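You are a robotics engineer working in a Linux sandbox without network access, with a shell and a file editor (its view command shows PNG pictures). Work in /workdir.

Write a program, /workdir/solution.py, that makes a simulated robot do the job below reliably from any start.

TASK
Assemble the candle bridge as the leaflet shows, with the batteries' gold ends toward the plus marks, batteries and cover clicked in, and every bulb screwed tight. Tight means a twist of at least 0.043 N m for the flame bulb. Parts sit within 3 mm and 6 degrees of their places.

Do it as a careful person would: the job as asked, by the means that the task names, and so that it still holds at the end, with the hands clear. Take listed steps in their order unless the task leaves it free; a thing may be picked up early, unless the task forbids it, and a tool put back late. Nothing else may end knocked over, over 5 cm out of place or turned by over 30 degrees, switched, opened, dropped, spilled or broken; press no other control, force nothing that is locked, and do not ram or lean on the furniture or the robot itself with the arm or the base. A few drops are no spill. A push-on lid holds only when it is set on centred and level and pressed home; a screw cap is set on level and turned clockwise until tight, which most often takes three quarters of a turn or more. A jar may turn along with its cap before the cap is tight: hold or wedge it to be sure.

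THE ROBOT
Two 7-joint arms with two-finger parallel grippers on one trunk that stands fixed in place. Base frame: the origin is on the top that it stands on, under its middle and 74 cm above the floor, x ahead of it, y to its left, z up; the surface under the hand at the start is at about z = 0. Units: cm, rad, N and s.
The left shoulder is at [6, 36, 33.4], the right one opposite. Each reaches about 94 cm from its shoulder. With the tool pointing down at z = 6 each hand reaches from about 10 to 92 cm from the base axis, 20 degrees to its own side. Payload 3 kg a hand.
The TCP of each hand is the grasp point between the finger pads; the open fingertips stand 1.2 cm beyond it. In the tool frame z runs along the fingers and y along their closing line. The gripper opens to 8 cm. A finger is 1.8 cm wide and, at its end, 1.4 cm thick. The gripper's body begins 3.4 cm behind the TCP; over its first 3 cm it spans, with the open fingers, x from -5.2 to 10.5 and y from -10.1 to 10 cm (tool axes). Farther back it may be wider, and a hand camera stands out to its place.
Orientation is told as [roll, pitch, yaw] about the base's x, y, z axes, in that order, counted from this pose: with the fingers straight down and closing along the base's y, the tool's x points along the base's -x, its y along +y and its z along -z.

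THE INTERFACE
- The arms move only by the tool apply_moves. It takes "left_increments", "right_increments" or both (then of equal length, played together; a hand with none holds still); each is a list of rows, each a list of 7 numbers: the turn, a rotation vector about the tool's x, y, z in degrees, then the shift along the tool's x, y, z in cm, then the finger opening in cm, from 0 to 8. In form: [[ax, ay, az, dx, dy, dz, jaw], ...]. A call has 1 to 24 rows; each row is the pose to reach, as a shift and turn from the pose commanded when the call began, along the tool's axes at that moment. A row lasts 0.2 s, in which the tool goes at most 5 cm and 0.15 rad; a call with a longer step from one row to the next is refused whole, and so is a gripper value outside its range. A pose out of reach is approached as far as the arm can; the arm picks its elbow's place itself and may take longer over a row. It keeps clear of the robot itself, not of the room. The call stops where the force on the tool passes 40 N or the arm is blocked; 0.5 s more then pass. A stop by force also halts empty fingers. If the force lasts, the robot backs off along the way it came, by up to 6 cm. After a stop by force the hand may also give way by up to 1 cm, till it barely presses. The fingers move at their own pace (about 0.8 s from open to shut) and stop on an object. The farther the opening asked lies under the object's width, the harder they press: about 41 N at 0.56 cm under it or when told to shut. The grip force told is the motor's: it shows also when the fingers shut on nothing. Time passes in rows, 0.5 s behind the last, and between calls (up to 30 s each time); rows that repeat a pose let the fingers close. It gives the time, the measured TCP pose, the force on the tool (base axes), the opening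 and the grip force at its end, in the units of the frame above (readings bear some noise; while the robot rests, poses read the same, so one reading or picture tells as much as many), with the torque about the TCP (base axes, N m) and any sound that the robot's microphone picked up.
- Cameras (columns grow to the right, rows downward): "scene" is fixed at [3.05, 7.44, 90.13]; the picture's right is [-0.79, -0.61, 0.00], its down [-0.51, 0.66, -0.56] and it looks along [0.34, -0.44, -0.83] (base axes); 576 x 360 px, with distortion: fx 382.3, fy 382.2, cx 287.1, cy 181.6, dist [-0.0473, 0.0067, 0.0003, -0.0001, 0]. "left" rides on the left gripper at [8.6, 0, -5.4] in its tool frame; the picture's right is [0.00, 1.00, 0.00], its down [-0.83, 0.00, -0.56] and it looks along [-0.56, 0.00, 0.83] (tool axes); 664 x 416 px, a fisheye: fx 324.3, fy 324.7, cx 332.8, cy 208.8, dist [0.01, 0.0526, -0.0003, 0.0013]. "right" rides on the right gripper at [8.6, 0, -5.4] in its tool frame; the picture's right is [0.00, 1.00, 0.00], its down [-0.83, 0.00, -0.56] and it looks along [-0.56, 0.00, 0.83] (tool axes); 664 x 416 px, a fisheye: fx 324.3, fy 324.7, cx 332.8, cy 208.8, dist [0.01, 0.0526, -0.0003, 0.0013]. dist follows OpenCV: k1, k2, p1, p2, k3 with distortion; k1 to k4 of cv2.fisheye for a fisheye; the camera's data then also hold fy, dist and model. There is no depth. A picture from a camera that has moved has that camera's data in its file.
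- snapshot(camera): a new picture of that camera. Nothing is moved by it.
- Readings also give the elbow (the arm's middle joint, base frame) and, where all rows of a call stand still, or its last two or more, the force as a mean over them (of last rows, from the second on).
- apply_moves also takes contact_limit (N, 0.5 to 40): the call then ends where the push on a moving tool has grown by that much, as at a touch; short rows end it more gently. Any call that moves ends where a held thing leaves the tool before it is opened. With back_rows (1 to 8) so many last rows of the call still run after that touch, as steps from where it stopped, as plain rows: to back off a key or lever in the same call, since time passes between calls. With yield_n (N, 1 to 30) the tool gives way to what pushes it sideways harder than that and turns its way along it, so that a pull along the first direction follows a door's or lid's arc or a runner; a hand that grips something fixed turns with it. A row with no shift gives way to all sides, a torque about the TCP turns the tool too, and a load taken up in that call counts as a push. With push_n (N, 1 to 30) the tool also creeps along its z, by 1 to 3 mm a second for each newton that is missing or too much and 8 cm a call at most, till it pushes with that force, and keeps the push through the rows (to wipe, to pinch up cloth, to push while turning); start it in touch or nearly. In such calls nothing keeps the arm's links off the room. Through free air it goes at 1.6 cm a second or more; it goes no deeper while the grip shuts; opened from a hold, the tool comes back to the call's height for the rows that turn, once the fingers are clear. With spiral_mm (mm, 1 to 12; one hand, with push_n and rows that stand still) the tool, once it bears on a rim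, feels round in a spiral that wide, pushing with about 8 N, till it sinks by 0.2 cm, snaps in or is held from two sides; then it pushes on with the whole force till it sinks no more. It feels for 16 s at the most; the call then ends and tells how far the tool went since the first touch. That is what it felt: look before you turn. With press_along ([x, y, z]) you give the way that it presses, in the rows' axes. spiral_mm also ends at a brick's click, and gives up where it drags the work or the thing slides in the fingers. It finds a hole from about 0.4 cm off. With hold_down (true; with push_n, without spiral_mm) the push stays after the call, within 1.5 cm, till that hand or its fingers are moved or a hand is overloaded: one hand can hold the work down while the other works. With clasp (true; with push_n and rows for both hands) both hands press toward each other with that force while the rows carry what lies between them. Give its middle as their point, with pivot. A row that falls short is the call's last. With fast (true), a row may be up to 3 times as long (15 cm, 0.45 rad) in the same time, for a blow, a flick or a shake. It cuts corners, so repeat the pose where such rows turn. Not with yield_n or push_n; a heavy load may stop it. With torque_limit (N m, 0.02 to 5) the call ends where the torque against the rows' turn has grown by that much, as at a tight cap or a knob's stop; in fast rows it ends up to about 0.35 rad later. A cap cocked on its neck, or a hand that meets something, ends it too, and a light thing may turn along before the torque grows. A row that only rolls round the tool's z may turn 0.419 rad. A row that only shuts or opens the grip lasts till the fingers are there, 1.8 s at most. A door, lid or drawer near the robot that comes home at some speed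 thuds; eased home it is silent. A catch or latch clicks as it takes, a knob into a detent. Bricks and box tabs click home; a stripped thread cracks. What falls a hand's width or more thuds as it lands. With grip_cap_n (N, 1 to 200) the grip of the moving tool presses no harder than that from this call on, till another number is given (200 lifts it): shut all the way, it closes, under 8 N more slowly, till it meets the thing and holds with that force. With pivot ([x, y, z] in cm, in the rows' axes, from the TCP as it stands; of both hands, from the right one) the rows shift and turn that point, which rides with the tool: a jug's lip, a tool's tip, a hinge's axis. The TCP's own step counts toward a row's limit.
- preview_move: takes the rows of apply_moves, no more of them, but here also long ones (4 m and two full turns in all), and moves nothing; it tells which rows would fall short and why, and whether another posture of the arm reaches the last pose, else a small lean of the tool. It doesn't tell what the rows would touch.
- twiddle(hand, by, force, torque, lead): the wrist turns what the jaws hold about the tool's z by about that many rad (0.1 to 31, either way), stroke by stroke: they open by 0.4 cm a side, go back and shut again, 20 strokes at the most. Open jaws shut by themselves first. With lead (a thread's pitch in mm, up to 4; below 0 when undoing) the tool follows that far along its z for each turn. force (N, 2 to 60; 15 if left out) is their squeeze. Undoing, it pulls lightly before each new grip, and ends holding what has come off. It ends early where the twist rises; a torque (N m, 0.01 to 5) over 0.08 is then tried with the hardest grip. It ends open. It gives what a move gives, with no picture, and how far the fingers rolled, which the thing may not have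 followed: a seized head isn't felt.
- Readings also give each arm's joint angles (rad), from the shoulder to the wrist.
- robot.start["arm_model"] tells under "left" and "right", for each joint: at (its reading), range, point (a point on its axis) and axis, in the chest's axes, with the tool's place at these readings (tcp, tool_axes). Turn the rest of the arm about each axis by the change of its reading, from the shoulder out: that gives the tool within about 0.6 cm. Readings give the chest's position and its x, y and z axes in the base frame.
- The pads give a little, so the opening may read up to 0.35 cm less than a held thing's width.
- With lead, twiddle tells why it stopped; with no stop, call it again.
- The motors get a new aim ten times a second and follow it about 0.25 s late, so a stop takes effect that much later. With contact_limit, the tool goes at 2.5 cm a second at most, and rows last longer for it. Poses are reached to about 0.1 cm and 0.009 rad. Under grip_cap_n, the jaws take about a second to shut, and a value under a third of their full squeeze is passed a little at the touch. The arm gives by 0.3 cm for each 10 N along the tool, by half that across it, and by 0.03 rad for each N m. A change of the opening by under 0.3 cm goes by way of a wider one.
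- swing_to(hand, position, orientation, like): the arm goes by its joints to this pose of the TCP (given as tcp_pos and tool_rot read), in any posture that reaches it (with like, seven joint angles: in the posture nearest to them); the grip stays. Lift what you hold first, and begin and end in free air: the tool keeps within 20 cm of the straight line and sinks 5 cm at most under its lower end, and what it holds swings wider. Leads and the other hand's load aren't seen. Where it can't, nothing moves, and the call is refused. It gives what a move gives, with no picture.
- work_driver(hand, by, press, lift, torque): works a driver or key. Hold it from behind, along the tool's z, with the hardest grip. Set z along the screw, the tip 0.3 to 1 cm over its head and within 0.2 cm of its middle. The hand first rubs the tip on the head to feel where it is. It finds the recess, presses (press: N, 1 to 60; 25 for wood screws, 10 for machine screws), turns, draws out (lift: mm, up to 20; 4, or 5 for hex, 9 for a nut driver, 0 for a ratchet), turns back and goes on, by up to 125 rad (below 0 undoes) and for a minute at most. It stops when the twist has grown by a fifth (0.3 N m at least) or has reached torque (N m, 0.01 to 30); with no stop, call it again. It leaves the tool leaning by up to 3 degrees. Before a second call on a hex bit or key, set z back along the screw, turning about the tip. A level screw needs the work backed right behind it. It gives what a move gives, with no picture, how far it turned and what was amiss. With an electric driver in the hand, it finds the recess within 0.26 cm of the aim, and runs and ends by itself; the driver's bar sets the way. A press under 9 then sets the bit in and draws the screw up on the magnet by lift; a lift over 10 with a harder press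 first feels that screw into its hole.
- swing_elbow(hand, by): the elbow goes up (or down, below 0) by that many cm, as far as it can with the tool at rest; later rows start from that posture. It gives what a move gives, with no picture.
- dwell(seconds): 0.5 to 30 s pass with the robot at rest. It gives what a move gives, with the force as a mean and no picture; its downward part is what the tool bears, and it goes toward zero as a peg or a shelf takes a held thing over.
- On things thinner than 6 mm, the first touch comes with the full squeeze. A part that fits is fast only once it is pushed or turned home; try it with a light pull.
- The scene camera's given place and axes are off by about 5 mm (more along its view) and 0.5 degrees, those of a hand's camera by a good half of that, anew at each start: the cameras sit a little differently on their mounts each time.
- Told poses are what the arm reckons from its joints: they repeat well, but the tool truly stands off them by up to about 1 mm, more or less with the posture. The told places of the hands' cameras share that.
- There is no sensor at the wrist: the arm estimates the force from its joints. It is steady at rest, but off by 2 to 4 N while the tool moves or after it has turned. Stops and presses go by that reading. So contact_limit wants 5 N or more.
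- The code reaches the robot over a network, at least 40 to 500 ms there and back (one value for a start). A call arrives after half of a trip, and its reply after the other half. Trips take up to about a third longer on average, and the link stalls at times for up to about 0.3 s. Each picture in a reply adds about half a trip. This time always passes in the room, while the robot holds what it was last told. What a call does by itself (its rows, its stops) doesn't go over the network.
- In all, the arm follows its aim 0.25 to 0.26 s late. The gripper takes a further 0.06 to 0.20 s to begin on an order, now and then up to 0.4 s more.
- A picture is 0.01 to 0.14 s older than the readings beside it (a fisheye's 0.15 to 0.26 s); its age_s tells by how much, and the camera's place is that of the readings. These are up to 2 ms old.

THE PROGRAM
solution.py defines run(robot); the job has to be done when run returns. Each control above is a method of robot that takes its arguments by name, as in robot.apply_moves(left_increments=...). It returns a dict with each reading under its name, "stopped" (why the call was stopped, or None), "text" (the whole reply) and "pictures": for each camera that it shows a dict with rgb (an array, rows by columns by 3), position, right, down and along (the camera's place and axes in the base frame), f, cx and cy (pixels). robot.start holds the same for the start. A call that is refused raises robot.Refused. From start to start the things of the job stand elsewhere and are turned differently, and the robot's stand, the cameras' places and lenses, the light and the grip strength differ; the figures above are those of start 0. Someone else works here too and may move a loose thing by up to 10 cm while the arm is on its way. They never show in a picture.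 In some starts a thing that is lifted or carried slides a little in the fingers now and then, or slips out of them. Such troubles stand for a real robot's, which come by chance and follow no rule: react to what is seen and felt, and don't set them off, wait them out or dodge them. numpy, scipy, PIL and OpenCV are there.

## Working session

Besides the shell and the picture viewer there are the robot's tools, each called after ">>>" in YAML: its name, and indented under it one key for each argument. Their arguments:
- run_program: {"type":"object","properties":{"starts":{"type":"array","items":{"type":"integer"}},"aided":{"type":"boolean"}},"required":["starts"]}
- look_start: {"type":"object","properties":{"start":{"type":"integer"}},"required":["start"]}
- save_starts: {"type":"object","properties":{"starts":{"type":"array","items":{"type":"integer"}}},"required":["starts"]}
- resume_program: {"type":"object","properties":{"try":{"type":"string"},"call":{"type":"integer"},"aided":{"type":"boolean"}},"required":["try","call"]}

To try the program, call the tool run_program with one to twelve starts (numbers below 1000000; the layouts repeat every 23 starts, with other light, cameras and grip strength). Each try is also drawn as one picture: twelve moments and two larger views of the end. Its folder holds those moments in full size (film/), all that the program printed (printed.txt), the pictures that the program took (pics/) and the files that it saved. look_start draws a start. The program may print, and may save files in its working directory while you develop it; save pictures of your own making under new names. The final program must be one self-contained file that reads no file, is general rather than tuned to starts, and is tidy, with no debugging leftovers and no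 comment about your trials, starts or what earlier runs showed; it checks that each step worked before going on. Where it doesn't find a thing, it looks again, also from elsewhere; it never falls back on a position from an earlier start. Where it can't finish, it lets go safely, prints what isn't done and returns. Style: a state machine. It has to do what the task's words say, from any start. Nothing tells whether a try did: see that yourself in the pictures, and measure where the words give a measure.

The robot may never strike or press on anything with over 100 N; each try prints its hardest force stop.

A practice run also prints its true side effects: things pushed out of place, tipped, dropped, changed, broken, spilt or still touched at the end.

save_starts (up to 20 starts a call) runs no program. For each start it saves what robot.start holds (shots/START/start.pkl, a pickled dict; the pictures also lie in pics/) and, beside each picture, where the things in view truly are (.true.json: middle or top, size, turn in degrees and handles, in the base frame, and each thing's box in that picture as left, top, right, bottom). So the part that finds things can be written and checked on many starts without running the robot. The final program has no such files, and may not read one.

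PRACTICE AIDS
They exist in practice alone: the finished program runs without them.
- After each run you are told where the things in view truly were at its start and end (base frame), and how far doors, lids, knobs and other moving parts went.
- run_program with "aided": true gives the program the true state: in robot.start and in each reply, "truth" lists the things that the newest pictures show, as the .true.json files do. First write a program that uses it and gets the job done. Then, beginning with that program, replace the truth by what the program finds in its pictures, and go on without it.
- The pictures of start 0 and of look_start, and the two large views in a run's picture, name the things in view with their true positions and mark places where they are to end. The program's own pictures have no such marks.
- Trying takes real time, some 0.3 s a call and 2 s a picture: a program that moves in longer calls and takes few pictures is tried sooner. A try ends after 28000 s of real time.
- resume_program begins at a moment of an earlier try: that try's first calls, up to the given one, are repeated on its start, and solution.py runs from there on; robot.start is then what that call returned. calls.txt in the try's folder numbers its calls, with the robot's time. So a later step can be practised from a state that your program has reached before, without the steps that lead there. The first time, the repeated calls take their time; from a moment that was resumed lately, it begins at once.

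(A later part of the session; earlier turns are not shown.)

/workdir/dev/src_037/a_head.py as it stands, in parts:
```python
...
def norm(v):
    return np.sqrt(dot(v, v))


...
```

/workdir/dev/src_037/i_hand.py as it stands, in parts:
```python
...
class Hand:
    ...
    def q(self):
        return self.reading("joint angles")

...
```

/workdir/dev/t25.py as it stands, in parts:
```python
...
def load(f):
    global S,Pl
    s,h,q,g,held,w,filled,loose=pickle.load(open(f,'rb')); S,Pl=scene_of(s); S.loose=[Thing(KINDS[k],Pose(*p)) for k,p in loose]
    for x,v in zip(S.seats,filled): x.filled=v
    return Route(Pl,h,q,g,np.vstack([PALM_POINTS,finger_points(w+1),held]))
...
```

>>> run_program:
  starts: [207,208,209,211,212,214,216,218,219,221]

```text
start 207: the program ran to its end; ended at 2852 s after 1156 calls; force stops 0; side effects: none; picture: runs/039_start207/film.png
truly, at the start (base frame, cm): candle bridge middle [32.7, -46.1, 7.4], turned -25.0 degrees; drip ring middle [22.4, -18.3, 0.6], turned -45.0 degrees; candle sleeve middle [17.8, -24.1, 2.9], turned -177.0 degrees; drip ring middle [58.8, -11.9, 0.6], turned -32.0 degrees; candle sleeve middle [26.5, -13.4, 1.0], turned -24.0 degrees; drip ring middle [32.1, -15.6, 0.6], turned 96.0 degrees; candle sleeve middle [41.8, -30.3, 2.9], turned 148.0 degrees; drip ring middle [42.7, -14.8, 0.6], turned 26.0 degrees; candle sleeve middle [65.1, -19.2, 1.0], turned -40.0 degrees; drip ring middle [68.4, -14.3, 0.6], turned 75.0 degrees; candle sleeve middle [49.0, -13.4, 1.0], turned -96.0 degrees; flame bulb middle [45.3, -61.9, 2.6], turned 53.0 degrees; flame bulb middle [27.0, -63.0, 2.6], turned 63.0 degrees; flame bulb middle [30.2, -89.0, 2.6], turned 119.0 degrees;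 flame bulb middle [50.8, -64.4, 2.6], turned 25.0 degrees; flame bulb middle [36.0, -78.6, 2.6], turned 0.0 degrees
truly, at the end (base frame, cm): candle bridge middle [33.2, -45.3, 7.4], turned -22.0 degrees; drip ring middle [34.6, -42.0, 8.4], turned -155.0 degrees; candle sleeve middle [23.4, -37.5, 7.4], turned 161.0 degrees; drip ring middle [45.6, -46.7, 4.0], turned -177.0 degrees; candle sleeve middle [34.5, -42.1, 11.8], turned 112.0 degrees; drip ring middle [23.4, -37.5, 4.0], turned 127.0 degrees; candle sleeve middle [45.6, -46.7, 7.4], turned 138.0 degrees; drip ring middle [28.9, -39.8, 6.2], turned -102.0 degrees; candle sleeve middle [40.1, -44.4, 9.6], turned 111.0 degrees; drip ring middle [40.1, -44.3, 6.2], turned -130.0 degrees; candle sleeve middle [29.0, -39.8, 9.6], turned 159.0 degrees; flame bulb middle [29.0, -39.8, 14.2], turned -176.0 degrees; flame bulb middle [23.4, -37.5, 12.0], turned 110.0 degrees; flame bulb middle [45.6, -46.7, 12.0], turned -171.0 degrees; flame bulb middle [34.5, -42.1, 16.4], turned 59.0 degrees; flame bulb middle [40.1, -44.4, 14.2], turned 30.0 degrees
done: battery at -3 cm
pick: the fingers closed to 0.0 cm at the battery
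done: battery at +3 cm
done: cover at +0 cm
done: drip ring at -12 cm
done: drip ring at +12 cm
done: drip ring at -6 cm
done: drip ring at +6 cm
done: drip ring at +0 cm
done: sleeve at -12 cm
done: sleeve at +12 cm
look: the hand does not get to its pose
done: sleeve at -6 cm
insert: the sleeve does not go onto its place
insert: the sleeve does not go onto its place
done: sleeve at +6 cm
done: sleeve at +0 cm
done: bulb at -12 cm
done: bulb at +12 cm
the bulb at -6 cm is not on its seat
pick: the bulb has left the fingers
survey: the bridge is not to be seen at its place
survey: the bridge is not to be seen at its place
check: the bridge is not to be seen at its place
done: bulb at -6 cm
done: bulb at +6 cm
done: bulb at +0 cm
the candle bridge is assembled

start 208: the program ran to its end; ended at 1816 s after 754 calls; force stops 0; side effects: none; picture: runs/039_start208/film.png
truly, at the start (base frame, cm): candle bridge middle [35.3, -6.7, 7.4], turned 83.0 degrees; drip ring middle [16.7, 0.6, 0.6], turned -70.0 degrees; candle sleeve middle [27.5, 17.7, 2.9], turned -80.0 degrees; drip ring middle [46.0, 22.8, 0.6], turned -94.0 degrees; candle sleeve middle [52.9, 21.6, 2.9], turned 56.0 degrees; drip ring middle [16.7, 21.9, 0.6], turned -23.0 degrees; candle sleeve middle [51.2, -13.8, 2.9], turned 60.0 degrees; drip ring middle [16.4, 9.4, 0.6], turned 171.0 degrees; candle sleeve middle [17.9, 15.0, 1.0], turned -13.0 degrees; drip ring middle [48.3, 6.7, 0.6], turned -138.0 degrees; candle sleeve middle [42.3, 24.4, 2.9], turned -154.0 degrees; flame bulb middle [48.3, -1.4, 2.6], turned 171.0 degrees; flame bulb middle [48.1, -21.8, 2.6], turned 170.0 degrees; flame bulb middle [18.3, -18.3, 2.6], turned -67.0 degrees; flame bulb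 middle [35.6, -38.4, 2.6], turned 106.0 degrees; battery middle [45.5, -49.5, 1.3], turned 18.0 degrees
truly, at the end (base frame, cm): candle bridge middle [34.7, -6.5, 7.4], turned 81.0 degrees; drip ring middle [30.3, -11.9, 6.2], turned -86.0 degrees; candle sleeve middle [32.1, 0.0, 9.6], turned 111.0 degrees; drip ring middle [31.2, -6.0, 8.4], turned 69.0 degrees; candle sleeve middle [30.3, -12.0, 9.6], turned -21.0 degrees; drip ring middle [32.1, 0.0, 6.2], turned -24.0 degrees; candle sleeve middle [29.4, -17.8, 7.4], turned 150.0 degrees; drip ring middle [33.0, 5.9, 4.0], turned 158.0 degrees; candle sleeve middle [31.3, -6.0, 11.8], turned 142.0 degrees; drip ring middle [29.4, -17.9, 4.0], turned 133.0 degrees; candle sleeve middle [33.0, 5.9, 7.4], turned 97.0 degrees; flame bulb middle [33.0, 5.9, 12.0], turned -140.0 degrees; flame bulb middle [29.4, -17.9, 12.0], turned -7.0 degrees; flame bulb middle [30.3, -11.9, 14.2], turned 161.0 degrees; flame bulb middle [32.1, -0.1, 14.2], turned 56.0 degrees; flame bulb middle [31.2, -6.0, 16.4], turned 141.0 degrees
done: battery at -3 cm
done: battery at +3 cm
done: cover at +0 cm
done: drip ring at -12 cm
done: drip ring at +12 cm
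done: drip ring at -6 cm
done: drip ring at +6 cm
done: drip ring at +0 cm
done: sleeve at -12 cm
done: sleeve at +12 cm
done: sleeve at -6 cm
done: sleeve at +6 cm
done: sleeve at +0 cm
done: bulb at -12 cm
done: bulb at +12 cm
done: bulb at -6 cm
done: bulb at +6 cm
done: bulb at +0 cm
the candle bridge is assembled

start 209: the program ran to its end; ended at 2095 s after 825 calls; force stops 0; side effects: none; picture: runs/039_start209/film.png
truly, at the start (base frame, cm): candle bridge middle [32.2, 1.2, 7.4], turned -87.0 degrees; drip ring middle [22.6, 35.4, 0.6], turned -24.0 degrees; candle sleeve middle [62.5, 41.4, 1.0], turned 170.0 degrees; drip ring middle [14.8, 12.6, 0.6], turned -33.0 degrees; candle sleeve middle [16.0, 7.3, 1.0], turned 5.0 degrees; drip ring middle [61.2, 28.4, 0.6], turned -60.0 degrees; candle sleeve middle [53.8, 30.9, 2.9], turned -34.0 degrees; drip ring middle [61.4, 35.5, 0.6], turned -104.0 degrees; candle sleeve middle [30.4, 28.4, 2.9], turned -73.0 degrees; drip ring middle [46.8, 35.9, 0.6], turned -12.0 degrees; candle sleeve middle [49.9, 18.9, 2.9], turned -170.0 degrees; flame bulb middle [15.8, 2.4, 2.6], turned -84.0 degrees; flame bulb middle [13.0, -14.6, 2.6], turned 114.0 degrees; flame bulb middle [18.8, -10.1, 2.6], turned 31.0 degrees; flame bulb middle [58.6, -23.4, 2.6], turned -111.0 degrees; flame bulb middle [45.5, -10.9, 2.6], turned -75.0 degrees
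truly, at the end (base frame, cm): candle bridge middle [32.5, 1.1, 7.4], turned -87.0 degrees; drip ring middle [36.0, 1.4, 8.4], turned 21.0 degrees; candle sleeve middle [35.9, 1.3, 11.8], turned 8.0 degrees; drip ring middle [36.7, -10.6, 4.0], turned -3.0 degrees; candle sleeve middle [36.3, -4.6, 9.6], turned 71.0 degrees; drip ring middle [36.3, -4.6, 6.2], turned 136.0 degrees; candle sleeve middle [35.2, 13.4, 7.4], turned -51.0 degrees; drip ring middle [35.2, 13.3, 4.0], turned 152.0 degrees; candle sleeve middle [36.7, -10.6, 7.4], turned -44.0 degrees; drip ring middle [35.6, 7.3, 6.2], turned 116.0 degrees; candle sleeve middle [35.6, 7.3, 9.6], turned -95.0 degrees; flame bulb middle [36.3, -4.6, 14.2], turned 130.0 degrees; flame bulb middle [36.7, -10.6, 12.0], turned -136.0 degrees; flame bulb middle [35.6, 7.3, 14.2], turned 122.0 degrees; flame bulb middle [36.0, 1.4, 16.4], turned 26.0 degrees; flame bulb middle [35.2, 13.3, 12.0], turned -122.0 degrees
done: battery at -3 cm
done: battery at +3 cm
pick: stopped in row 4 (left hand): the held thing left the tool; the commanded pose is now the measured one
done: cover at +0 cm
done: drip ring at -12 cm
done: drip ring at +12 cm
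done: drip ring at -6 cm
done: drip ring at +6 cm
done: drip ring at +0 cm
pick: stopped in row 4 (right hand): the held thing left the tool; the commanded pose is now the measured one
done: sleeve at -12 cm
done: sleeve at +12 cm
done: sleeve at -6 cm
done: sleeve at +6 cm
done: sleeve at +0 cm
done: bulb at -12 cm
done: bulb at +12 cm
done: bulb at -6 cm
done: bulb at +6 cm
done: bulb at +0 cm
the candle bridge is assembled

start 211: the program ran to its end; ended at 2012 s after 832 calls; force stops 0; side effects: none; picture: runs/039_start211/film.png
truly, at the start (base frame, cm): candle bridge middle [33.3, 1.5, 7.4], turned -90.0 degrees; drip ring middle [26.5, 34.7, 0.6], turned -70.0 degrees; candle sleeve middle [34.0, 37.6, 2.9], turned 63.0 degrees; drip ring middle [46.9, 9.5, 0.6], turned 98.0 degrees; candle sleeve middle [14.4, 20.7, 2.9], turned -151.0 degrees; drip ring middle [57.6, 42.2, 0.6], turned -28.0 degrees; candle sleeve middle [25.6, 35.3, 4.0], turned 132.0 degrees; drip ring middle [8.8, 23.2, 0.6], turned -104.0 degrees; candle sleeve middle [23.1, 0.1, 2.9], turned -77.0 degrees; drip ring middle [49.0, 31.3, 0.6], turned 40.0 degrees; candle sleeve middle [47.2, 5.8, 2.9], turned -157.0 degrees; flame bulb middle [43.7, -1.0, 2.6], turned -105.0 degrees; flame bulb middle [27.2, -35.7, 2.6], turned 21.0 degrees; flame bulb middle [35.8, -32.5, 2.6], turned 144.0 degrees; flame bulb middle [28.4, -26.1, 2.6], turned 102.0 degrees; flame bulb middle [50.0, -8.6, 2.6], turned 130.0 degrees
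truly, at the end (base frame, cm): candle bridge middle [33.6, 1.6, 7.4], turned -89.0 degrees; drip ring middle [37.1, 1.6, 8.4], turned -2.0 degrees; candle sleeve middle [37.2, -4.4, 9.6], turned 64.0 degrees; drip ring middle [37.1, 7.7, 6.2], turned 86.0 degrees; candle sleeve middle [37.1, 7.6, 9.6], turned 58.0 degrees; drip ring middle [37.3, -10.4, 4.0], turned -128.0 degrees; candle sleeve middle [37.2, 1.6, 11.8], turned -5.0 degrees; drip ring middle [37.2, -4.3, 6.2], turned -57.0 degrees; candle sleeve middle [37.2, -10.3, 7.4], turned 27.0 degrees; drip ring middle [37.0, 13.6, 4.0], turned 161.0 degrees; candle sleeve middle [37.0, 13.6, 7.4], turned -19.0 degrees; flame bulb middle [37.1, 1.6, 16.4], turned -164.0 degrees; flame bulb middle [37.1, 7.6, 14.2], turned -140.0 degrees; flame bulb middle [37.0, 13.6, 12.0], turned -61.0 degrees; flame bulb middle [37.3, -10.4, 12.0], turned -134.0 degrees; flame bulb middle [37.2, -4.4, 14.2], turned 30.0 degrees
done: battery at -3 cm
pick: stopped in row 4 (left hand): the held thing left the tool; the commanded pose is now the measured one
done: battery at +3 cm
done: cover at +0 cm
done: drip ring at -12 cm
done: drip ring at +12 cm
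done: drip ring at -6 cm
done: drip ring at +6 cm
done: drip ring at +0 cm
done: sleeve at -12 cm
done: sleeve at +12 cm
done: sleeve at -6 cm
done: sleeve at +6 cm
done: sleeve at +0 cm
done: bulb at -12 cm
done: bulb at +12 cm
done: bulb at -6 cm
done: bulb at +6 cm
done: bulb at +0 cm
the candle bridge is assembled

start 212: the program ran to its end; ended at 2057 s after 884 calls; force stops 0; side effects: none; picture: runs/039_start212/film.png
truly, at the start (base frame, cm): candle bridge middle [28.6, -39.2, 7.4], turned -91.0 degrees; drip ring middle [23.7, -9.4, 0.6], turned -22.0 degrees; candle sleeve middle [42.9, -23.3, 2.9], turned 168.0 degrees; drip ring middle [16.6, -13.9, 0.6], turned 66.0 degrees; candle sleeve middle [21.7, -0.9, 2.9], turned -129.0 degrees; drip ring middle [65.8, -11.0, 0.6], turned -88.0 degrees; candle sleeve middle [18.8, -45.0, 2.9], turned -118.0 degrees; drip ring middle [31.3, -4.7, 0.6], turned 59.0 degrees; candle sleeve middle [54.5, -13.3, 2.9], turned -105.0 degrees; drip ring middle [49.6, -25.3, 0.6], turned 50.0 degrees; candle sleeve middle [48.9, -47.5, 2.9], turned 81.0 degrees; flame bulb middle [3.5, -49.4, 2.6], turned 19.0 degrees; flame bulb middle [15.8, -73.9, 2.6], turned -73.0 degrees; flame bulb middle [42.6, -30.4, 2.6], turned -104.0 degrees; flame bulb middle [39.0, -51.8, 2.6], turned 153.0 degrees; flame bulb middle [44.6, -39.8, 2.6], turned -29.0 degrees
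truly, at the end (base frame, cm): candle bridge middle [30.8, -36.9, 7.4], turned -90.0 degrees; drip ring middle [34.3, -24.9, 4.0], turned -140.0 degrees; candle sleeve middle [34.3, -48.9, 7.4], turned 81.0 degrees; drip ring middle [34.4, -42.9, 6.2], turned -128.0 degrees; candle sleeve middle [34.4, -30.9, 9.6], turned -38.0 degrees; drip ring middle [34.4, -36.9, 8.4], turned 110.0 degrees; candle sleeve middle [34.4, -36.9, 11.8], turned -132.0 degrees; drip ring middle [34.4, -30.9, 6.2], turned 147.0 degrees; candle sleeve middle [34.3, -24.9, 7.4], turned -167.0 degrees; drip ring middle [34.3, -48.9, 4.0], turned -9.0 degrees; candle sleeve middle [34.4, -42.9, 9.6], turned 45.0 degrees; flame bulb middle [34.3, -36.9, 16.4], turned 85.0 degrees; flame bulb middle [34.3, -48.9, 12.0], turned 22.0 degrees; flame bulb middle [34.3, -24.9, 12.0], turned -26.0 degrees; flame bulb middle [34.3, -42.9, 14.2], turned 171.0 degrees; flame bulb middle [34.3, -30.9, 14.2], turned -169.0 degrees
done: battery at -3 cm
done: battery at +3 cm
done: cover at +0 cm
done: drip ring at -12 cm
done: drip ring at +12 cm
done: drip ring at -6 cm
done: drip ring at +6 cm
done: drip ring at +0 cm
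done: sleeve at -12 cm
done: sleeve at +12 cm
done: sleeve at -6 cm
done: sleeve at +6 cm
done: sleeve at +0 cm
done: bulb at -12 cm
done: bulb at +12 cm
done: bulb at -6 cm
done: bulb at +6 cm
done: bulb at +0 cm
the candle bridge is assembled

start 214: the program ran to its end; ended at 2055 s after 894 calls; force stops 0; side effects: none; picture: runs/039_start214/film.png
truly, at the start (base frame, cm): candle bridge middle [23.3, -1.0, 7.4], turned 28.0 degrees; candle sleeve middle [23.5, 27.6, 2.9], turned -147.0 degrees; drip ring middle [29.2, 38.7, 0.6], turned 70.0 degrees; candle sleeve middle [42.8, 32.9, 2.9], turned -68.0 degrees; drip ring middle [51.7, 31.3, 0.6], turned 110.0 degrees; candle sleeve middle [49.3, 11.9, 2.9], turned 37.0 degrees; drip ring middle [63.6, 27.9, 0.6], turned -29.0 degrees; candle sleeve middle [11.4, 10.6, 1.0], turned -81.0 degrees; drip ring middle [36.2, 33.6, 0.6], turned 170.0 degrees; candle sleeve middle [43.7, 17.0, 2.9], turned 134.0 degrees; flame bulb middle [7.6, -17.5, 2.6], turned 85.0 degrees; flame bulb middle [47.5, -3.3, 2.6], turned 135.0 degrees; flame bulb middle [45.6, -12.1, 2.6], turned 9.0 degrees; flame bulb middle [36.9, -32.9, 2.6], turned 128.0 degrees; flame bulb middle [44.4, 9.9, 2.6], turned -50.0 degrees; battery middle [54.4, -28.9, 1.3], turned -50.0 degrees
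truly, at the end (base frame, cm): candle bridge middle [23.1, -0.7, 7.4], turned 28.0 degrees; drip ring middle [11.0, -3.2, 4.0], turned -41.0 degrees; candle sleeve middle [10.9, -3.2, 7.4], turned 63.0 degrees; drip ring middle [26.7, 5.2, 6.2], turned -140.0 degrees; candle sleeve middle [26.7, 5.2, 9.6], turned 67.0 degrees; drip ring middle [32.0, 8.1, 4.0], turned 169.0 degrees; candle sleeve middle [16.2, -0.4, 9.6], turned 35.0 degrees; drip ring middle [21.5, 2.4, 8.4], turned -148.0 degrees; candle sleeve middle [21.5, 2.4, 11.8], turned -8.0 degrees; drip ring middle [16.3, -0.4, 6.2], turned 141.0 degrees; candle sleeve middle [32.0, 8.1, 7.4], turned 134.0 degrees; flame bulb middle [21.5, 2.4, 16.4], turned 124.0 degrees; flame bulb middle [16.2, -0.4, 14.2], turned 94.0 degrees; flame bulb middle [32.1, 8.1, 12.0], turned 106.0 degrees; flame bulb middle [10.9, -3.3, 12.0], turned 117.0 degrees; flame bulb middle [26.8, 5.2, 14.2], turned 62.0 degrees
done: battery at -3 cm
done: battery at +3 cm
pick: the cover has left the fingers
align: the bridge is not to be seen at its place
done: cover at +0 cm
done: drip ring at -12 cm
done: drip ring at +12 cm
done: drip ring at -6 cm
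done: drip ring at +6 cm
done: drip ring at +0 cm
done: sleeve at -12 cm
done: sleeve at +12 cm
done: sleeve at -6 cm
done: sleeve at +6 cm
done: sleeve at +0 cm
done: bulb at -12 cm
done: bulb at +12 cm
done: bulb at -6 cm
done: bulb at +6 cm
done: bulb at +0 cm
the candle bridge is assembled

start 216: the program ran to its end; ended at 1867 s after 743 calls; force stops 0; side effects: none; picture: runs/039_start216/film.png
truly, at the start (base frame, cm): candle bridge middle [33.1, -10.1, 7.4], turned 92.0 degrees; drip ring middle [49.7, 24.2, 0.6], turned -106.0 degrees; candle sleeve middle [49.6, 3.3, 2.9], turned 95.0 degrees; drip ring middle [21.4, -16.6, 0.6], turned 157.0 degrees; candle sleeve middle [44.1, 10.2, 1.0], turned -177.0 degrees; drip ring middle [15.0, 15.2, 0.6], turned 27.0 degrees; candle sleeve middle [56.0, 26.4, 2.9], turned 160.0 degrees; drip ring middle [31.3, 25.8, 0.6], turned -112.0 degrees; candle sleeve middle [21.9, 6.8, 2.9], turned 73.0 degrees; drip ring middle [48.2, 7.1, 0.6], turned -163.0 degrees; candle sleeve middle [30.3, 29.9, 2.9], turned 28.0 degrees; flame bulb middle [28.4, 9.9, 2.6], turned -56.0 degrees; flame bulb middle [45.7, -12.9, 2.6], turned 7.0 degrees; flame bulb middle [44.4, -22.4, 2.6], turned -142.0 degrees; flame bulb middle [53.8, -35.1, 2.6], turned 163.0 degrees; flame bulb middle [42.8, -47.1, 2.6], turned -64.0 degrees
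truly, at the end (base frame, cm): candle bridge middle [32.7, -10.0, 7.4], turned 91.0 degrees; drip ring middle [29.3, -22.0, 4.0], turned -105.0 degrees; candle sleeve middle [29.3, -22.1, 7.4], turned -173.0 degrees; drip ring middle [29.2, -16.1, 6.2], turned -68.0 degrees; candle sleeve middle [29.2, -10.1, 11.8], turned -37.0 degrees; drip ring middle [29.0, 1.9, 4.0], turned -18.0 degrees; candle sleeve middle [29.2, -16.1, 9.6], turned 24.0 degrees; drip ring middle [29.1, -4.1, 6.2], turned 38.0 degrees; candle sleeve middle [29.2, -4.1, 9.6], turned 149.0 degrees; drip ring middle [29.2, -10.1, 8.4], turned 17.0 degrees; candle sleeve middle [29.0, 1.9, 7.4], turned -137.0 degrees; flame bulb middle [29.2, -10.1, 16.4], turned -67.0 degrees; flame bulb middle [29.3, -16.1, 14.2], turned -154.0 degrees; flame bulb middle [29.3, -22.1, 12.0], turned -137.0 degrees; flame bulb middle [29.0, 1.9, 12.0], turned -27.0 degrees; flame bulb middle [29.1, -4.1, 14.2], turned 60.0 degrees
done: battery at -3 cm
done: battery at +3 cm
done: cover at +0 cm
done: drip ring at -12 cm
done: drip ring at +12 cm
done: drip ring at -6 cm
done: drip ring at +6 cm
done: drip ring at +0 cm
done: sleeve at -12 cm
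done: sleeve at +12 cm
done: sleeve at -6 cm
done: sleeve at +6 cm
done: sleeve at +0 cm
done: bulb at -12 cm
done: bulb at +12 cm
done: bulb at -6 cm
done: bulb at +6 cm
done: bulb at +0 cm
the candle bridge is assembled

start 218: the program ran to its end; ended at 1991 s after 793 calls; force stops 0; side effects: none; picture: runs/039_start218/film.png
truly, at the start (base frame, cm): candle bridge middle [33.8, 3.2, 7.4], turned -88.0 degrees; candle sleeve middle [24.7, 39.1, 2.9], turned -160.0 degrees; candle sleeve middle [34.3, 39.1, 2.9], turned -108.0 degrees; drip ring middle [41.8, 35.6, 0.6], turned -165.0 degrees; candle sleeve middle [61.1, 30.2, 2.9], turned 101.0 degrees; drip ring middle [63.4, 28.1, 0.6], turned -30.0 degrees; candle sleeve middle [54.4, 40.5, 2.9], turned -59.0 degrees; drip ring middle [33.1, 32.1, 0.6], turned 40.0 degrees; candle sleeve middle [49.7, 31.2, 2.9], turned -111.0 degrees; flame bulb middle [50.2, -11.2, 2.6], turned 151.0 degrees; flame bulb middle [29.4, -27.4, 1.0], turned -175.0 degrees; flame bulb middle [19.7, -36.6, 2.6], turned 78.0 degrees; flame bulb middle [49.7, 8.0, 2.6], turned -114.0 degrees; flame bulb middle [49.2, -4.9, 2.6], turned 48.0 degrees; battery middle [26.6, -31.4, 1.3], turned -137.0 degrees; battery middle [42.5, -39.8, 1.3], turned -137.0 degrees
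truly, at the end (base frame, cm): candle bridge middle [33.8, 3.3, 7.4], turned -88.0 degrees; drip ring middle [37.0, 15.4, 4.0], turned -13.0 degrees; candle sleeve middle [37.3, 3.4, 11.8], turned 111.0 degrees; drip ring middle [37.7, -8.6, 4.0], turned 100.0 degrees; candle sleeve middle [37.5, -2.5, 9.6], turned -33.0 degrees; drip ring middle [37.6, -2.5, 6.2], turned 104.0 degrees; candle sleeve middle [37.7, -8.6, 7.4], turned 54.0 degrees; drip ring middle [37.4, 3.5, 8.4], turned -150.0 degrees; candle sleeve middle [37.1, 9.4, 9.6], turned -150.0 degrees; drip ring middle [37.2, 9.5, 6.2], turned -20.0 degrees; candle sleeve middle [37.0, 15.4, 7.4], turned 174.0 degrees; flame bulb middle [37.8, -8.6, 12.0], turned 169.0 degrees; flame bulb middle [37.3, 3.4, 16.4], turned 52.0 degrees; flame bulb middle [37.5, -2.6, 14.2], turned 51.0 degrees; flame bulb middle [36.9, 15.4, 12.0], turned 146.0 degrees; flame bulb middle [37.1, 9.4, 14.2], turned 51.0 degrees
done: battery at -3 cm
done: battery at +3 cm
done: cover at +0 cm
done: drip ring at -12 cm
done: drip ring at +12 cm
done: drip ring at -6 cm
done: drip ring at +6 cm
done: drip ring at +0 cm
done: sleeve at -12 cm
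done: sleeve at +12 cm
done: sleeve at -6 cm
done: sleeve at +6 cm
done: sleeve at +0 cm
done: bulb at -12 cm
done: bulb at +12 cm
done: bulb at -6 cm
done: bulb at +6 cm
done: bulb at +0 cm
the candle bridge is assembled

start 219: the program ran to its end; ended at 2007 s after 820 calls; force stops 0; side effects: none; picture: runs/039_start219/film.png
truly, at the start (base frame, cm): candle bridge middle [24.9, -22.4, 7.4], turned -79.0 degrees; drip ring middle [9.2, -8.8, 0.6], turned 124.0 degrees; candle sleeve middle [12.2, -15.7, 2.9], turned 16.0 degrees; drip ring middle [58.8, 12.7, 0.6], turned 97.0 degrees; candle sleeve middle [42.8, -22.0, 2.9], turned -95.0 degrees; drip ring middle [-1.5, -10.1, 0.6], turned -86.0 degrees; candle sleeve middle [48.6, 4.9, 2.9], turned 144.0 degrees; drip ring middle [50.8, 7.5, 0.6], turned -7.0 degrees; candle sleeve middle [25.4, 12.1, 2.9], turned 137.0 degrees; drip ring middle [42.1, -12.5, 0.6], turned -48.0 degrees; candle sleeve middle [37.6, 7.7, 2.9], turned -156.0 degrees; flame bulb middle [37.8, -19.1, 2.6], turned -155.0 degrees; flame bulb middle [40.2, -35.3, 2.6], turned 16.0 degrees; flame bulb middle [9.1, -20.4, 2.6], turned -61.0 degrees; flame bulb middle [11.7, -47.4, 2.6], turned 176.0 degrees; flame bulb middle [12.2, -54.4, 2.6], turned 27.0 degrees
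truly, at the end (base frame, cm): candle bridge middle [27.7, -22.7, 7.4], turned -79.0 degrees; drip ring middle [29.9, -16.2, 6.2], turned 112.0 degrees; candle sleeve middle [30.0, -16.2, 9.6], turned -150.0 degrees; drip ring middle [28.7, -10.3, 4.0], turned -129.0 degrees; candle sleeve middle [32.4, -27.9, 9.6], turned -1.0 degrees; drip ring middle [31.2, -22.0, 8.4], turned -101.0 degrees; candle sleeve middle [28.8, -10.3, 7.4], turned 99.0 degrees; drip ring middle [32.3, -27.9, 6.2], turned -121.0 degrees; candle sleeve middle [31.1, -22.0, 11.8], turned 137.0 degrees; drip ring middle [33.5, -33.8, 4.0], turned 41.0 degrees; candle sleeve middle [33.5, -33.8, 7.4], turned 40.0 degrees; flame bulb middle [30.0, -16.2, 14.2], turned -49.0 degrees; flame bulb middle [28.8, -10.3, 12.0], turned -8.0 degrees; flame bulb middle [33.5, -33.8, 12.0], turned -25.0 degrees; flame bulb middle [31.2, -22.1, 16.4], turned -75.0 degrees; flame bulb middle [32.3, -27.9, 14.2], turned 121.0 degrees
done: battery at -3 cm
done: battery at +3 cm
done: cover at +0 cm
done: drip ring at -12 cm
done: drip ring at +12 cm
done: drip ring at -6 cm
done: drip ring at +6 cm
done: drip ring at +0 cm
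done: sleeve at -12 cm
done: sleeve at +12 cm
done: sleeve at -6 cm
done: sleeve at +6 cm
done: sleeve at +0 cm
done: bulb at -12 cm
done: bulb at +12 cm
done: bulb at -6 cm
done: bulb at +6 cm
done: bulb at +0 cm
the candle bridge is assembled

start 221: the program ran to its end; ended at 2192 s after 806 calls; force stops 0; side effects: none; picture: runs/039_start221/film.png
truly, at the start (base frame, cm): candle bridge middle [31.9, -8.7, 7.4], turned -93.0 degrees; drip ring middle [16.6, 20.1, 0.6], turned -176.0 degrees; candle sleeve middle [42.9, -15.5, 2.9], turned -34.0 degrees; drip ring middle [52.8, 21.2, 0.6], turned 156.0 degrees; candle sleeve middle [35.2, 29.2, 2.9], turned -154.0 degrees; drip ring middle [43.2, 0.6, 0.6], turned -77.0 degrees; candle sleeve middle [50.0, 24.3, 1.0], turned 91.0 degrees; drip ring middle [44.2, 24.9, 0.6], turned -107.0 degrees; candle sleeve middle [22.1, 7.8, 1.0], turned 0.0 degrees; drip ring middle [51.2, 3.1, 0.6], turned 103.0 degrees; candle sleeve middle [20.3, 21.1, 2.9], turned -22.0 degrees; flame bulb middle [15.8, 2.6, 2.6], turned -23.0 degrees; flame bulb middle [35.2, -46.3, 2.6], turned 70.0 degrees; flame bulb middle [18.2, -5.4, 2.6], turned -149.0 degrees; flame bulb middle [44.7, -22.6, 2.6], turned -177.0 degrees; flame bulb middle [21.1, -12.0, 2.6], turned 101.0 degrees
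truly, at the end (base frame, cm): candle bridge middle [32.2, -8.8, 7.4], turned -93.0 degrees; drip ring middle [35.7, -9.0, 8.4], turned -34.0 degrees; candle sleeve middle [35.2, -21.0, 7.4], turned -94.0 degrees; drip ring middle [36.0, -3.0, 6.2], turned -24.0 degrees; candle sleeve middle [36.0, -3.0, 9.6], turned 70.0 degrees; drip ring middle [35.4, -14.9, 6.2], turned 11.0 degrees; candle sleeve middle [35.5, -14.9, 9.6], turned -83.0 degrees; drip ring middle [36.3, 3.0, 4.0], turned 179.0 degrees; candle sleeve middle [35.7, -9.0, 11.8], turned 128.0 degrees; drip ring middle [35.1, -21.0, 4.0], turned -3.0 degrees; candle sleeve middle [36.3, 3.0, 7.4], turned -6.0 degrees; flame bulb middle [35.4, -15.0, 14.2], turned 41.0 degrees; flame bulb middle [35.7, -9.0, 16.4], turned 102.0 degrees; flame bulb middle [35.1, -20.9, 12.0], turned 49.0 degrees; flame bulb middle [36.3, 3.0, 12.0], turned -68.0 degrees; flame bulb middle [36.0, -3.0, 14.2], turned 1.0 degrees
done: battery at -3 cm
done: battery at +3 cm
done: cover at +0 cm
done: drip ring at -12 cm
done: drip ring at +12 cm
done: drip ring at -6 cm
pick: the fingers closed to 0.0 cm at the drip ring
done: drip ring at +6 cm
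done: drip ring at +0 cm
done: sleeve at -12 cm
done: sleeve at +12 cm
done: sleeve at -6 cm
done: sleeve at +6 cm
done: sleeve at +0 cm
done: bulb at -12 cm
done: bulb at +12 cm
done: bulb at -6 cm
done: bulb at +6 cm
done: bulb at +0 cm
the candle bridge is assembled
```

```bash
cd /workdir; ls runs/039_start208; head -5 runs/039_start208/calls.txt | cut -c1-250; grep -n twiddle runs/039_start208/calls.txt | head -22 | cut -c1-260; ls runs/039_start208/pics | wc -l; cat runs/039_start208/pics/$(ls runs/039_start208/pics | grep json | sed -n 20p) | head -c 700
```

```text
calls.txt
film
film.png
pics
printed.txt
solution.py
1 2.3 s swing_to
2 4.7 s swing_to
3 8.0 s swing_to
4 9.0 s dwell
5 9.1 s snapshot
482:482 790.9 s twiddle
484:484 800.9 s twiddle
486:486 810.8 s twiddle
488:488 820.1 s twiddle
490:490 830.1 s twiddle
492:492 840.0 s twiddle
494:494 850.0 s twiddle
496:496 859.6 s twiddle
498:498 869.5 s twiddle
500:500 879.5 s twiddle
502:502 889.7 s twiddle
504:504 899.6 s twiddle
506:506 909.5 s twiddle
508:508 919.5 s twiddle
510:510 929.0 s twiddle
512:512 945.9 s twiddle
514:514 958.6 s twiddle
538:538 996.2 s twiddle
540:540 1005.8 s twiddle
542:542 1015.4 s twiddle
544:544 1025.0 s twiddle
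546:546 1034.9 s twiddle
258
{"position": [55.17, -45.32, 11.79], "right": [-0.7801, 0.6255, 0.0008], "down": [0.4093, 0.5095, 0.7569], "along": [0.4731, 0.5908, -0.6536], "f": 324.3, "cx": 332.8, "cy": 208.8, "fy": 324.7, "dist": [0.01, 0.0526, -0.0003, 0.0013], "model": "fisheye", "age_s": 0.207}
```

```bash
cd /workdir; cat > dev/ver.py <<'E'
# ver.py RUN 'start:x,y,yaw' ... : crops of the batteries and of the cover, twiddle counts
import sys,glob,json,cv2,numpy as np
run=sys.argv[1]; A=[];B=[]
def proj(c,P):
    R=np.array([c['right'],c['down'],c['along']]); q=(np.atleast_2d(P)-c['position'])@R.T; r=np.hypot(q[:,0],q[:,1]); t=np.arctan2(r,q[:,2]); k=c['dist']
    t=t*(1+k[0]*t**2+k[1]*t**4+k[2]*t**6+k[3]*t**8); return np.c_[c['cx']+c['f']*t*q[:,0]/r,c['cy']+c['fy']*t*q[:,1]/r]
for a in sys.argv[2:]:
    s,v=a.split(':'); x,y,yaw=map(float,v.split(',')); yaw=np.radians(yaw); R=np.array([[np.cos(yaw),-np.sin(yaw),0],[np.sin(yaw),np.cos(yaw),0],[0,0,1]]); W=lambda p:np.array(p,float)@R.T+(x,y,0)
    d=f'runs/{run}_start{s}'; fs=sorted(glob.glob(d+'/pics/*t.json'),key=lambda f:int(f.split('/')[-1].split('_')[0])); bat=[];cov=[]
    for n,f in enumerate(fs):
        c=json.load(open(f)); m=W([0,-3.6,3.5]); dist=np.linalg.norm(m-c['position'])
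        if dist>32 or (m-c['position'])@c['along']<5: continue
        px=proj(c,W([[i,-3.6,3.5] for i in (-9,-2.8,2.8,9)]))
        if (px<8).any() or (px>(655,408)).any(): continue
        im=cv2.imread(f[:-4]+'png'); P=np.round(proj(c,W([[i+e,-3.6+j,3.5] for i in (-2.8,2.8) for e in np.linspace(-2,2,9) for j in (-.8,-.4,0,.4,.8)]))).astype(int); col=im[P[:,1].clip(0,415),P[:,0].clip(0,663)].astype(float); b,g,r=col.T
        gr=((g>1.25*r)&(g>1.1*b)&(g>40)).reshape(2,-1).mean(1).min(); bl=((b>1.15*r)&(b>1.15*g)).mean()
        if n<70 and gr>.3: bat.append((gr>.45,n,im,px))
        if bl>.4: cov.append((n+ (0 if dist<30 else -20),0,im,px))
    for L,out in ((bat,A),(cov,B)):
        if not L: out.append(np.zeros((300,400,3),np.uint8)); continue
        _,_,im,px=max(L,key=lambda e:e[:2]); c=(px[0]+px[3])/2; u=px[3]-px[0]; sc=300/np.linalg.norm(u); M=cv2.getRotationMatrix2D(tuple(c),np.degrees(np.arctan2(u[1],u[0])),sc); M[:,2]+=(200-c[0],150-c[1])
        o=cv2.warpAffine((255*(im/255.)**.75).astype(np.uint8),M,(400,300),flags=cv2.INTER_CUBIC); cv2.putText(o,s,(4,22),0,.8,(0,0,255),2); out.append(o)
    T=[l.split() for l in open(d+'/calls.txt')]; seq=[];k=0;last=0
    for i,t in enumerate(T):
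        if t[3]=='twiddle':
            if i-last>4: seq.append([])
            seq[-1].append(float(t[1])-float(T[i-1][1])); last=i
    print(s,[(len(q),round(np.median(q)),[round(e) for e in q[-2:]]) for q in seq])
for L,n in ((A,'a'),(B,'b')):
    L+= [np.zeros((300,400,3),np.uint8)]*(-len(L)%4); cv2.imwrite(f'v/{n}.png',np.vstack([np.hstack(L[i:i+4]) for i in range(0,len(L),4)]))
E
python3 dev/ver.py 039 207:33.0,-45.7,-24 208:35,-6.6,82 209:32.4,1.1,-87 211:33.5,1.6,-89.5 212:30.8,-36.9,-90 214:23.2,-0.8,28 216:32.9,-10,91.5 218:33.8,3.2,-88 219:27.7,-22.7,-79 221:32,-8.7,-93
```

```text
207 [(17, 8, [14, 14]), (17, 8, [13, 12]), (2, 13, [13, 13]), (17, 9, [14, 12]), (17, 8, [14, 12]), (17, 8, [14, 12])]
208 [(17, 8, [14, 11]), (17, 8, [14, 12]), (17, 7, [14, 12]), (17, 8, [14, 12]), (17, 8, [13, 12])]
209 [(17, 8, [14, 12]), (17, 7, [13, 12]), (17, 8, [14, 13]), (17, 8, [13, 12]), (17, 8, [14, 13])]
211 [(17, 8, [13, 12]), (17, 8, [13, 11]), (17, 8, [13, 12]), (17, 8, [13, 12]), (17, 8, [12, 12])]
212 [(17, 7, [13, 12]), (17, 7, [13, 12]), (17, 8, [13, 12]), (32, 6, [12, 12]), (17, 8, [12, 12])]
214 [(17, 8, [13, 12]), (18, 8, [13, 12]), (17, 8, [13, 12]), (17, 8, [13, 12]), (17, 8, [13, 11])]
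216 [(17, 8, [13, 12]), (17, 8, [13, 12]), (17, 8, [13, 12]), (17, 8, [14, 12]), (17, 8, [14, 12])]
218 [(17, 8, [14, 12]), (17, 8, [13, 11]), (17, 8, [13, 12]), (17, 8, [14, 11]), (18, 8, [13, 12])]
219 [(17, 8, [14, 12]), (17, 8, [14, 12]), (17, 8, [15, 12]), (17, 8, [14, 12]), (17, 8, [14, 12])]
221 [(17, 8, [13, 12]), (17, 8, [12, 12]), (17, 8, [14, 12]), (17, 8, [14, 12]), (17, 8, [14, 12])]
```

View /workdir/v/a.png

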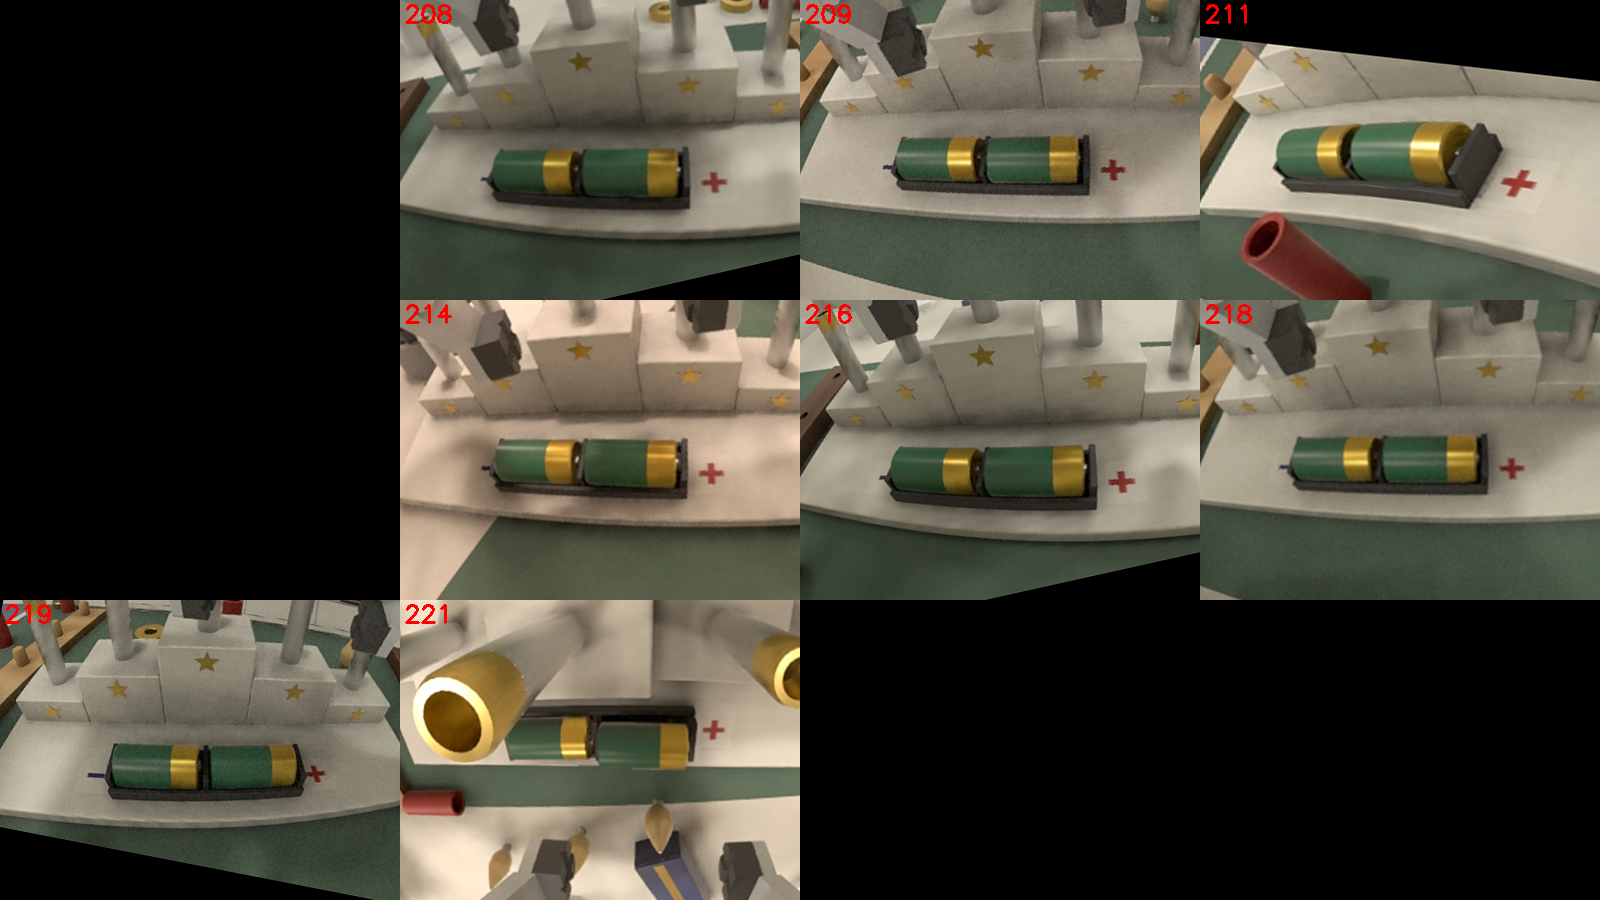

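View /workdir/v/b.png

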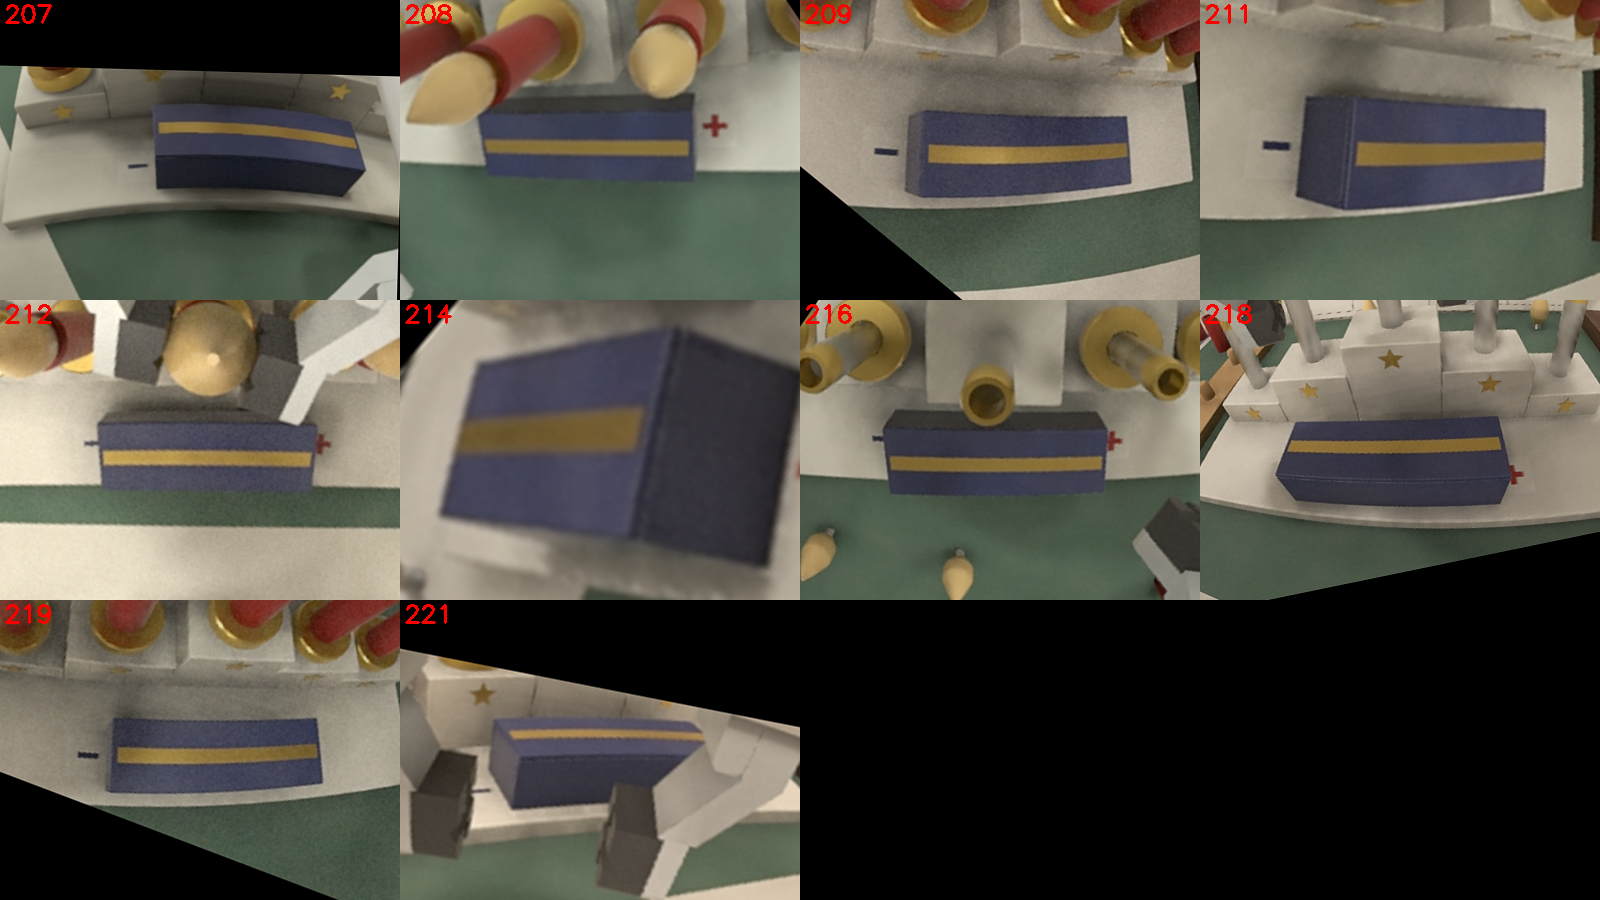

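```bash
cd /workdir; cat > dev/sheet.py <<'E'
import sys,glob,cv2,numpy as np
# sheet.py out run lo hi [step] [w]
out,run,lo,hi=sys.argv[1:5]; step=int(sys.argv[5]) if len(sys.argv)>5 else 1; w=int(sys.argv[6]) if len(sys.argv)>6 else 332
fs=[f for f in sorted(glob.glob(f'runs/{run}/pics/*t.png'),key=lambda f:int(f.split('/')[-1].split('_')[0])) if int(lo)<=int(f.split('/')[-1].split('_')[0])<=int(hi)][::step]; h=w*416//664; L=[]
for f in fs:
    o=cv2.resize((255*(cv2.imread(f)/255.)**.75).astype(np.uint8),(w,h),interpolation=cv2.INTER_AREA); cv2.putText(o,f.split('/')[-1][:-4],(3,16),0,.55,(0,0,255),2); L.append(o)
n=1660//w; L+=[L[0]*0]*(-len(L)%n); cv2.imwrite(out,np.vstack([np.hstack(L[i:i+n]) for i in range(0,len(L),n)])); print(len(fs))
E
ls runs/039_start207/pics | grep png | sort -n | tr '\n' ' ' | sed 's/_left.png/l/g; s/_right.png/r/g'; echo; ls runs/039_start212/pics | grep png | sort -n | head -60| tr '\n' ' ' | sed 's/_left.png/l/g; s/_right.png/r/g'; echo; grep twiddle runs/039_start207/calls.txt | awk '{print $1}' | tr '\n' ' '; python3 dev/sheet.py v/a.png 039_start207 95 215; python3 dev/sheet.py v/b.png 039_start212 95 190
```

```text
000l 000r 000_scene.png 005l 009l 018r 025r 030r 033r 037r 041r 046r 056r 061r 065r 072r 077r 081r 088r 100r 104r 107r 118r 122r 125r 132r 135r 139r 145r 154r 158r 161r 168r 172r 176r 183r 192r 201l 205l 211l 216l 219l 226l 237r 241r 247r 251r 255r 262r 270l 273l 279l 285l 288l 294l 298l 305l 315r 318r 324r 333r 336r 343r 352l 356l 359l 367r 370r 373r 376r 379r 389l 392l 395l 402r 405r 408r 411r 414r 417r 421r 424r 430r 433r 436r 444r 452l 455l 461l 466l 469l 476l 485r 489r 495r 498r 501r 508r 533r 536r 542r 545r 548r 555r 563r 566r 572r 582r 585r 590r 593r 599r 602r 607r 610r 615r 618r 623r 626r 634r 637r 643r 646r 651r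 654r 659r 662r 667r 670r 675r 678r 686r 690r 697r 701r 704r 710r 716r 719r 727r 731r 734r 740r 745r 748r 756r 760r 763r 769r 773r 776r 782r 826r 831r 834r 840r 843r 846r 886r 890r 893r 899r 903r 906r 912r 927l 930l 934l 937l 943l 949l 952l 958r 961r 964r 967r 970r 973r 978r 981r 984r 987r 990r 998l 1001l 1006l 1009l 1015r 1018r 1021r 1024r 1027r 1030r 1033r 1039r 1042r 1045r 1049r 1052r 1058l 1061l 1064l 1107l 1114r 1117r 1123r 1126r 1129r 1169r 1172r 1175r 1181r 1185r 1188r 1227r 
000l 000r 000_scene.png 007l 011l 020r 025r 030r 033r 037r 040r 045r 055r 065l 068l 076l 084l 088l 095l 108l 119r 122r 129r 135r 138r 146r 155l 159l 165l 172l 175l 182l 194l 204r 208r 214r 220r 223r 230r 239l 242l 249l 254l 257l 265l 275l 281l 284l 291l 294l 297l 305l 313r 317r 323r 326r 329r 337r 343l 346l 
726 728 730 732 734 736 738 740 742 744 746 748 750 752 754 756 758 784 786 788 790 792 794 796 798 800 802 804 806 808 810 812 814 816 854 856 999 1001 1003 1005 1007 1009 1011 1013 1015 1017 1019 1021 1023 1025 1027 1029 1031 1059 1061 1063 1065 1067 1069 1071 1073 1075 1077 1079 1081 1083 1085 1087 1089 1091 1116 1118 1120 1122 1124 1126 1128 1130 1132 1134 1136 1138 1140 1142 1144 1146 1148 21
14
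```

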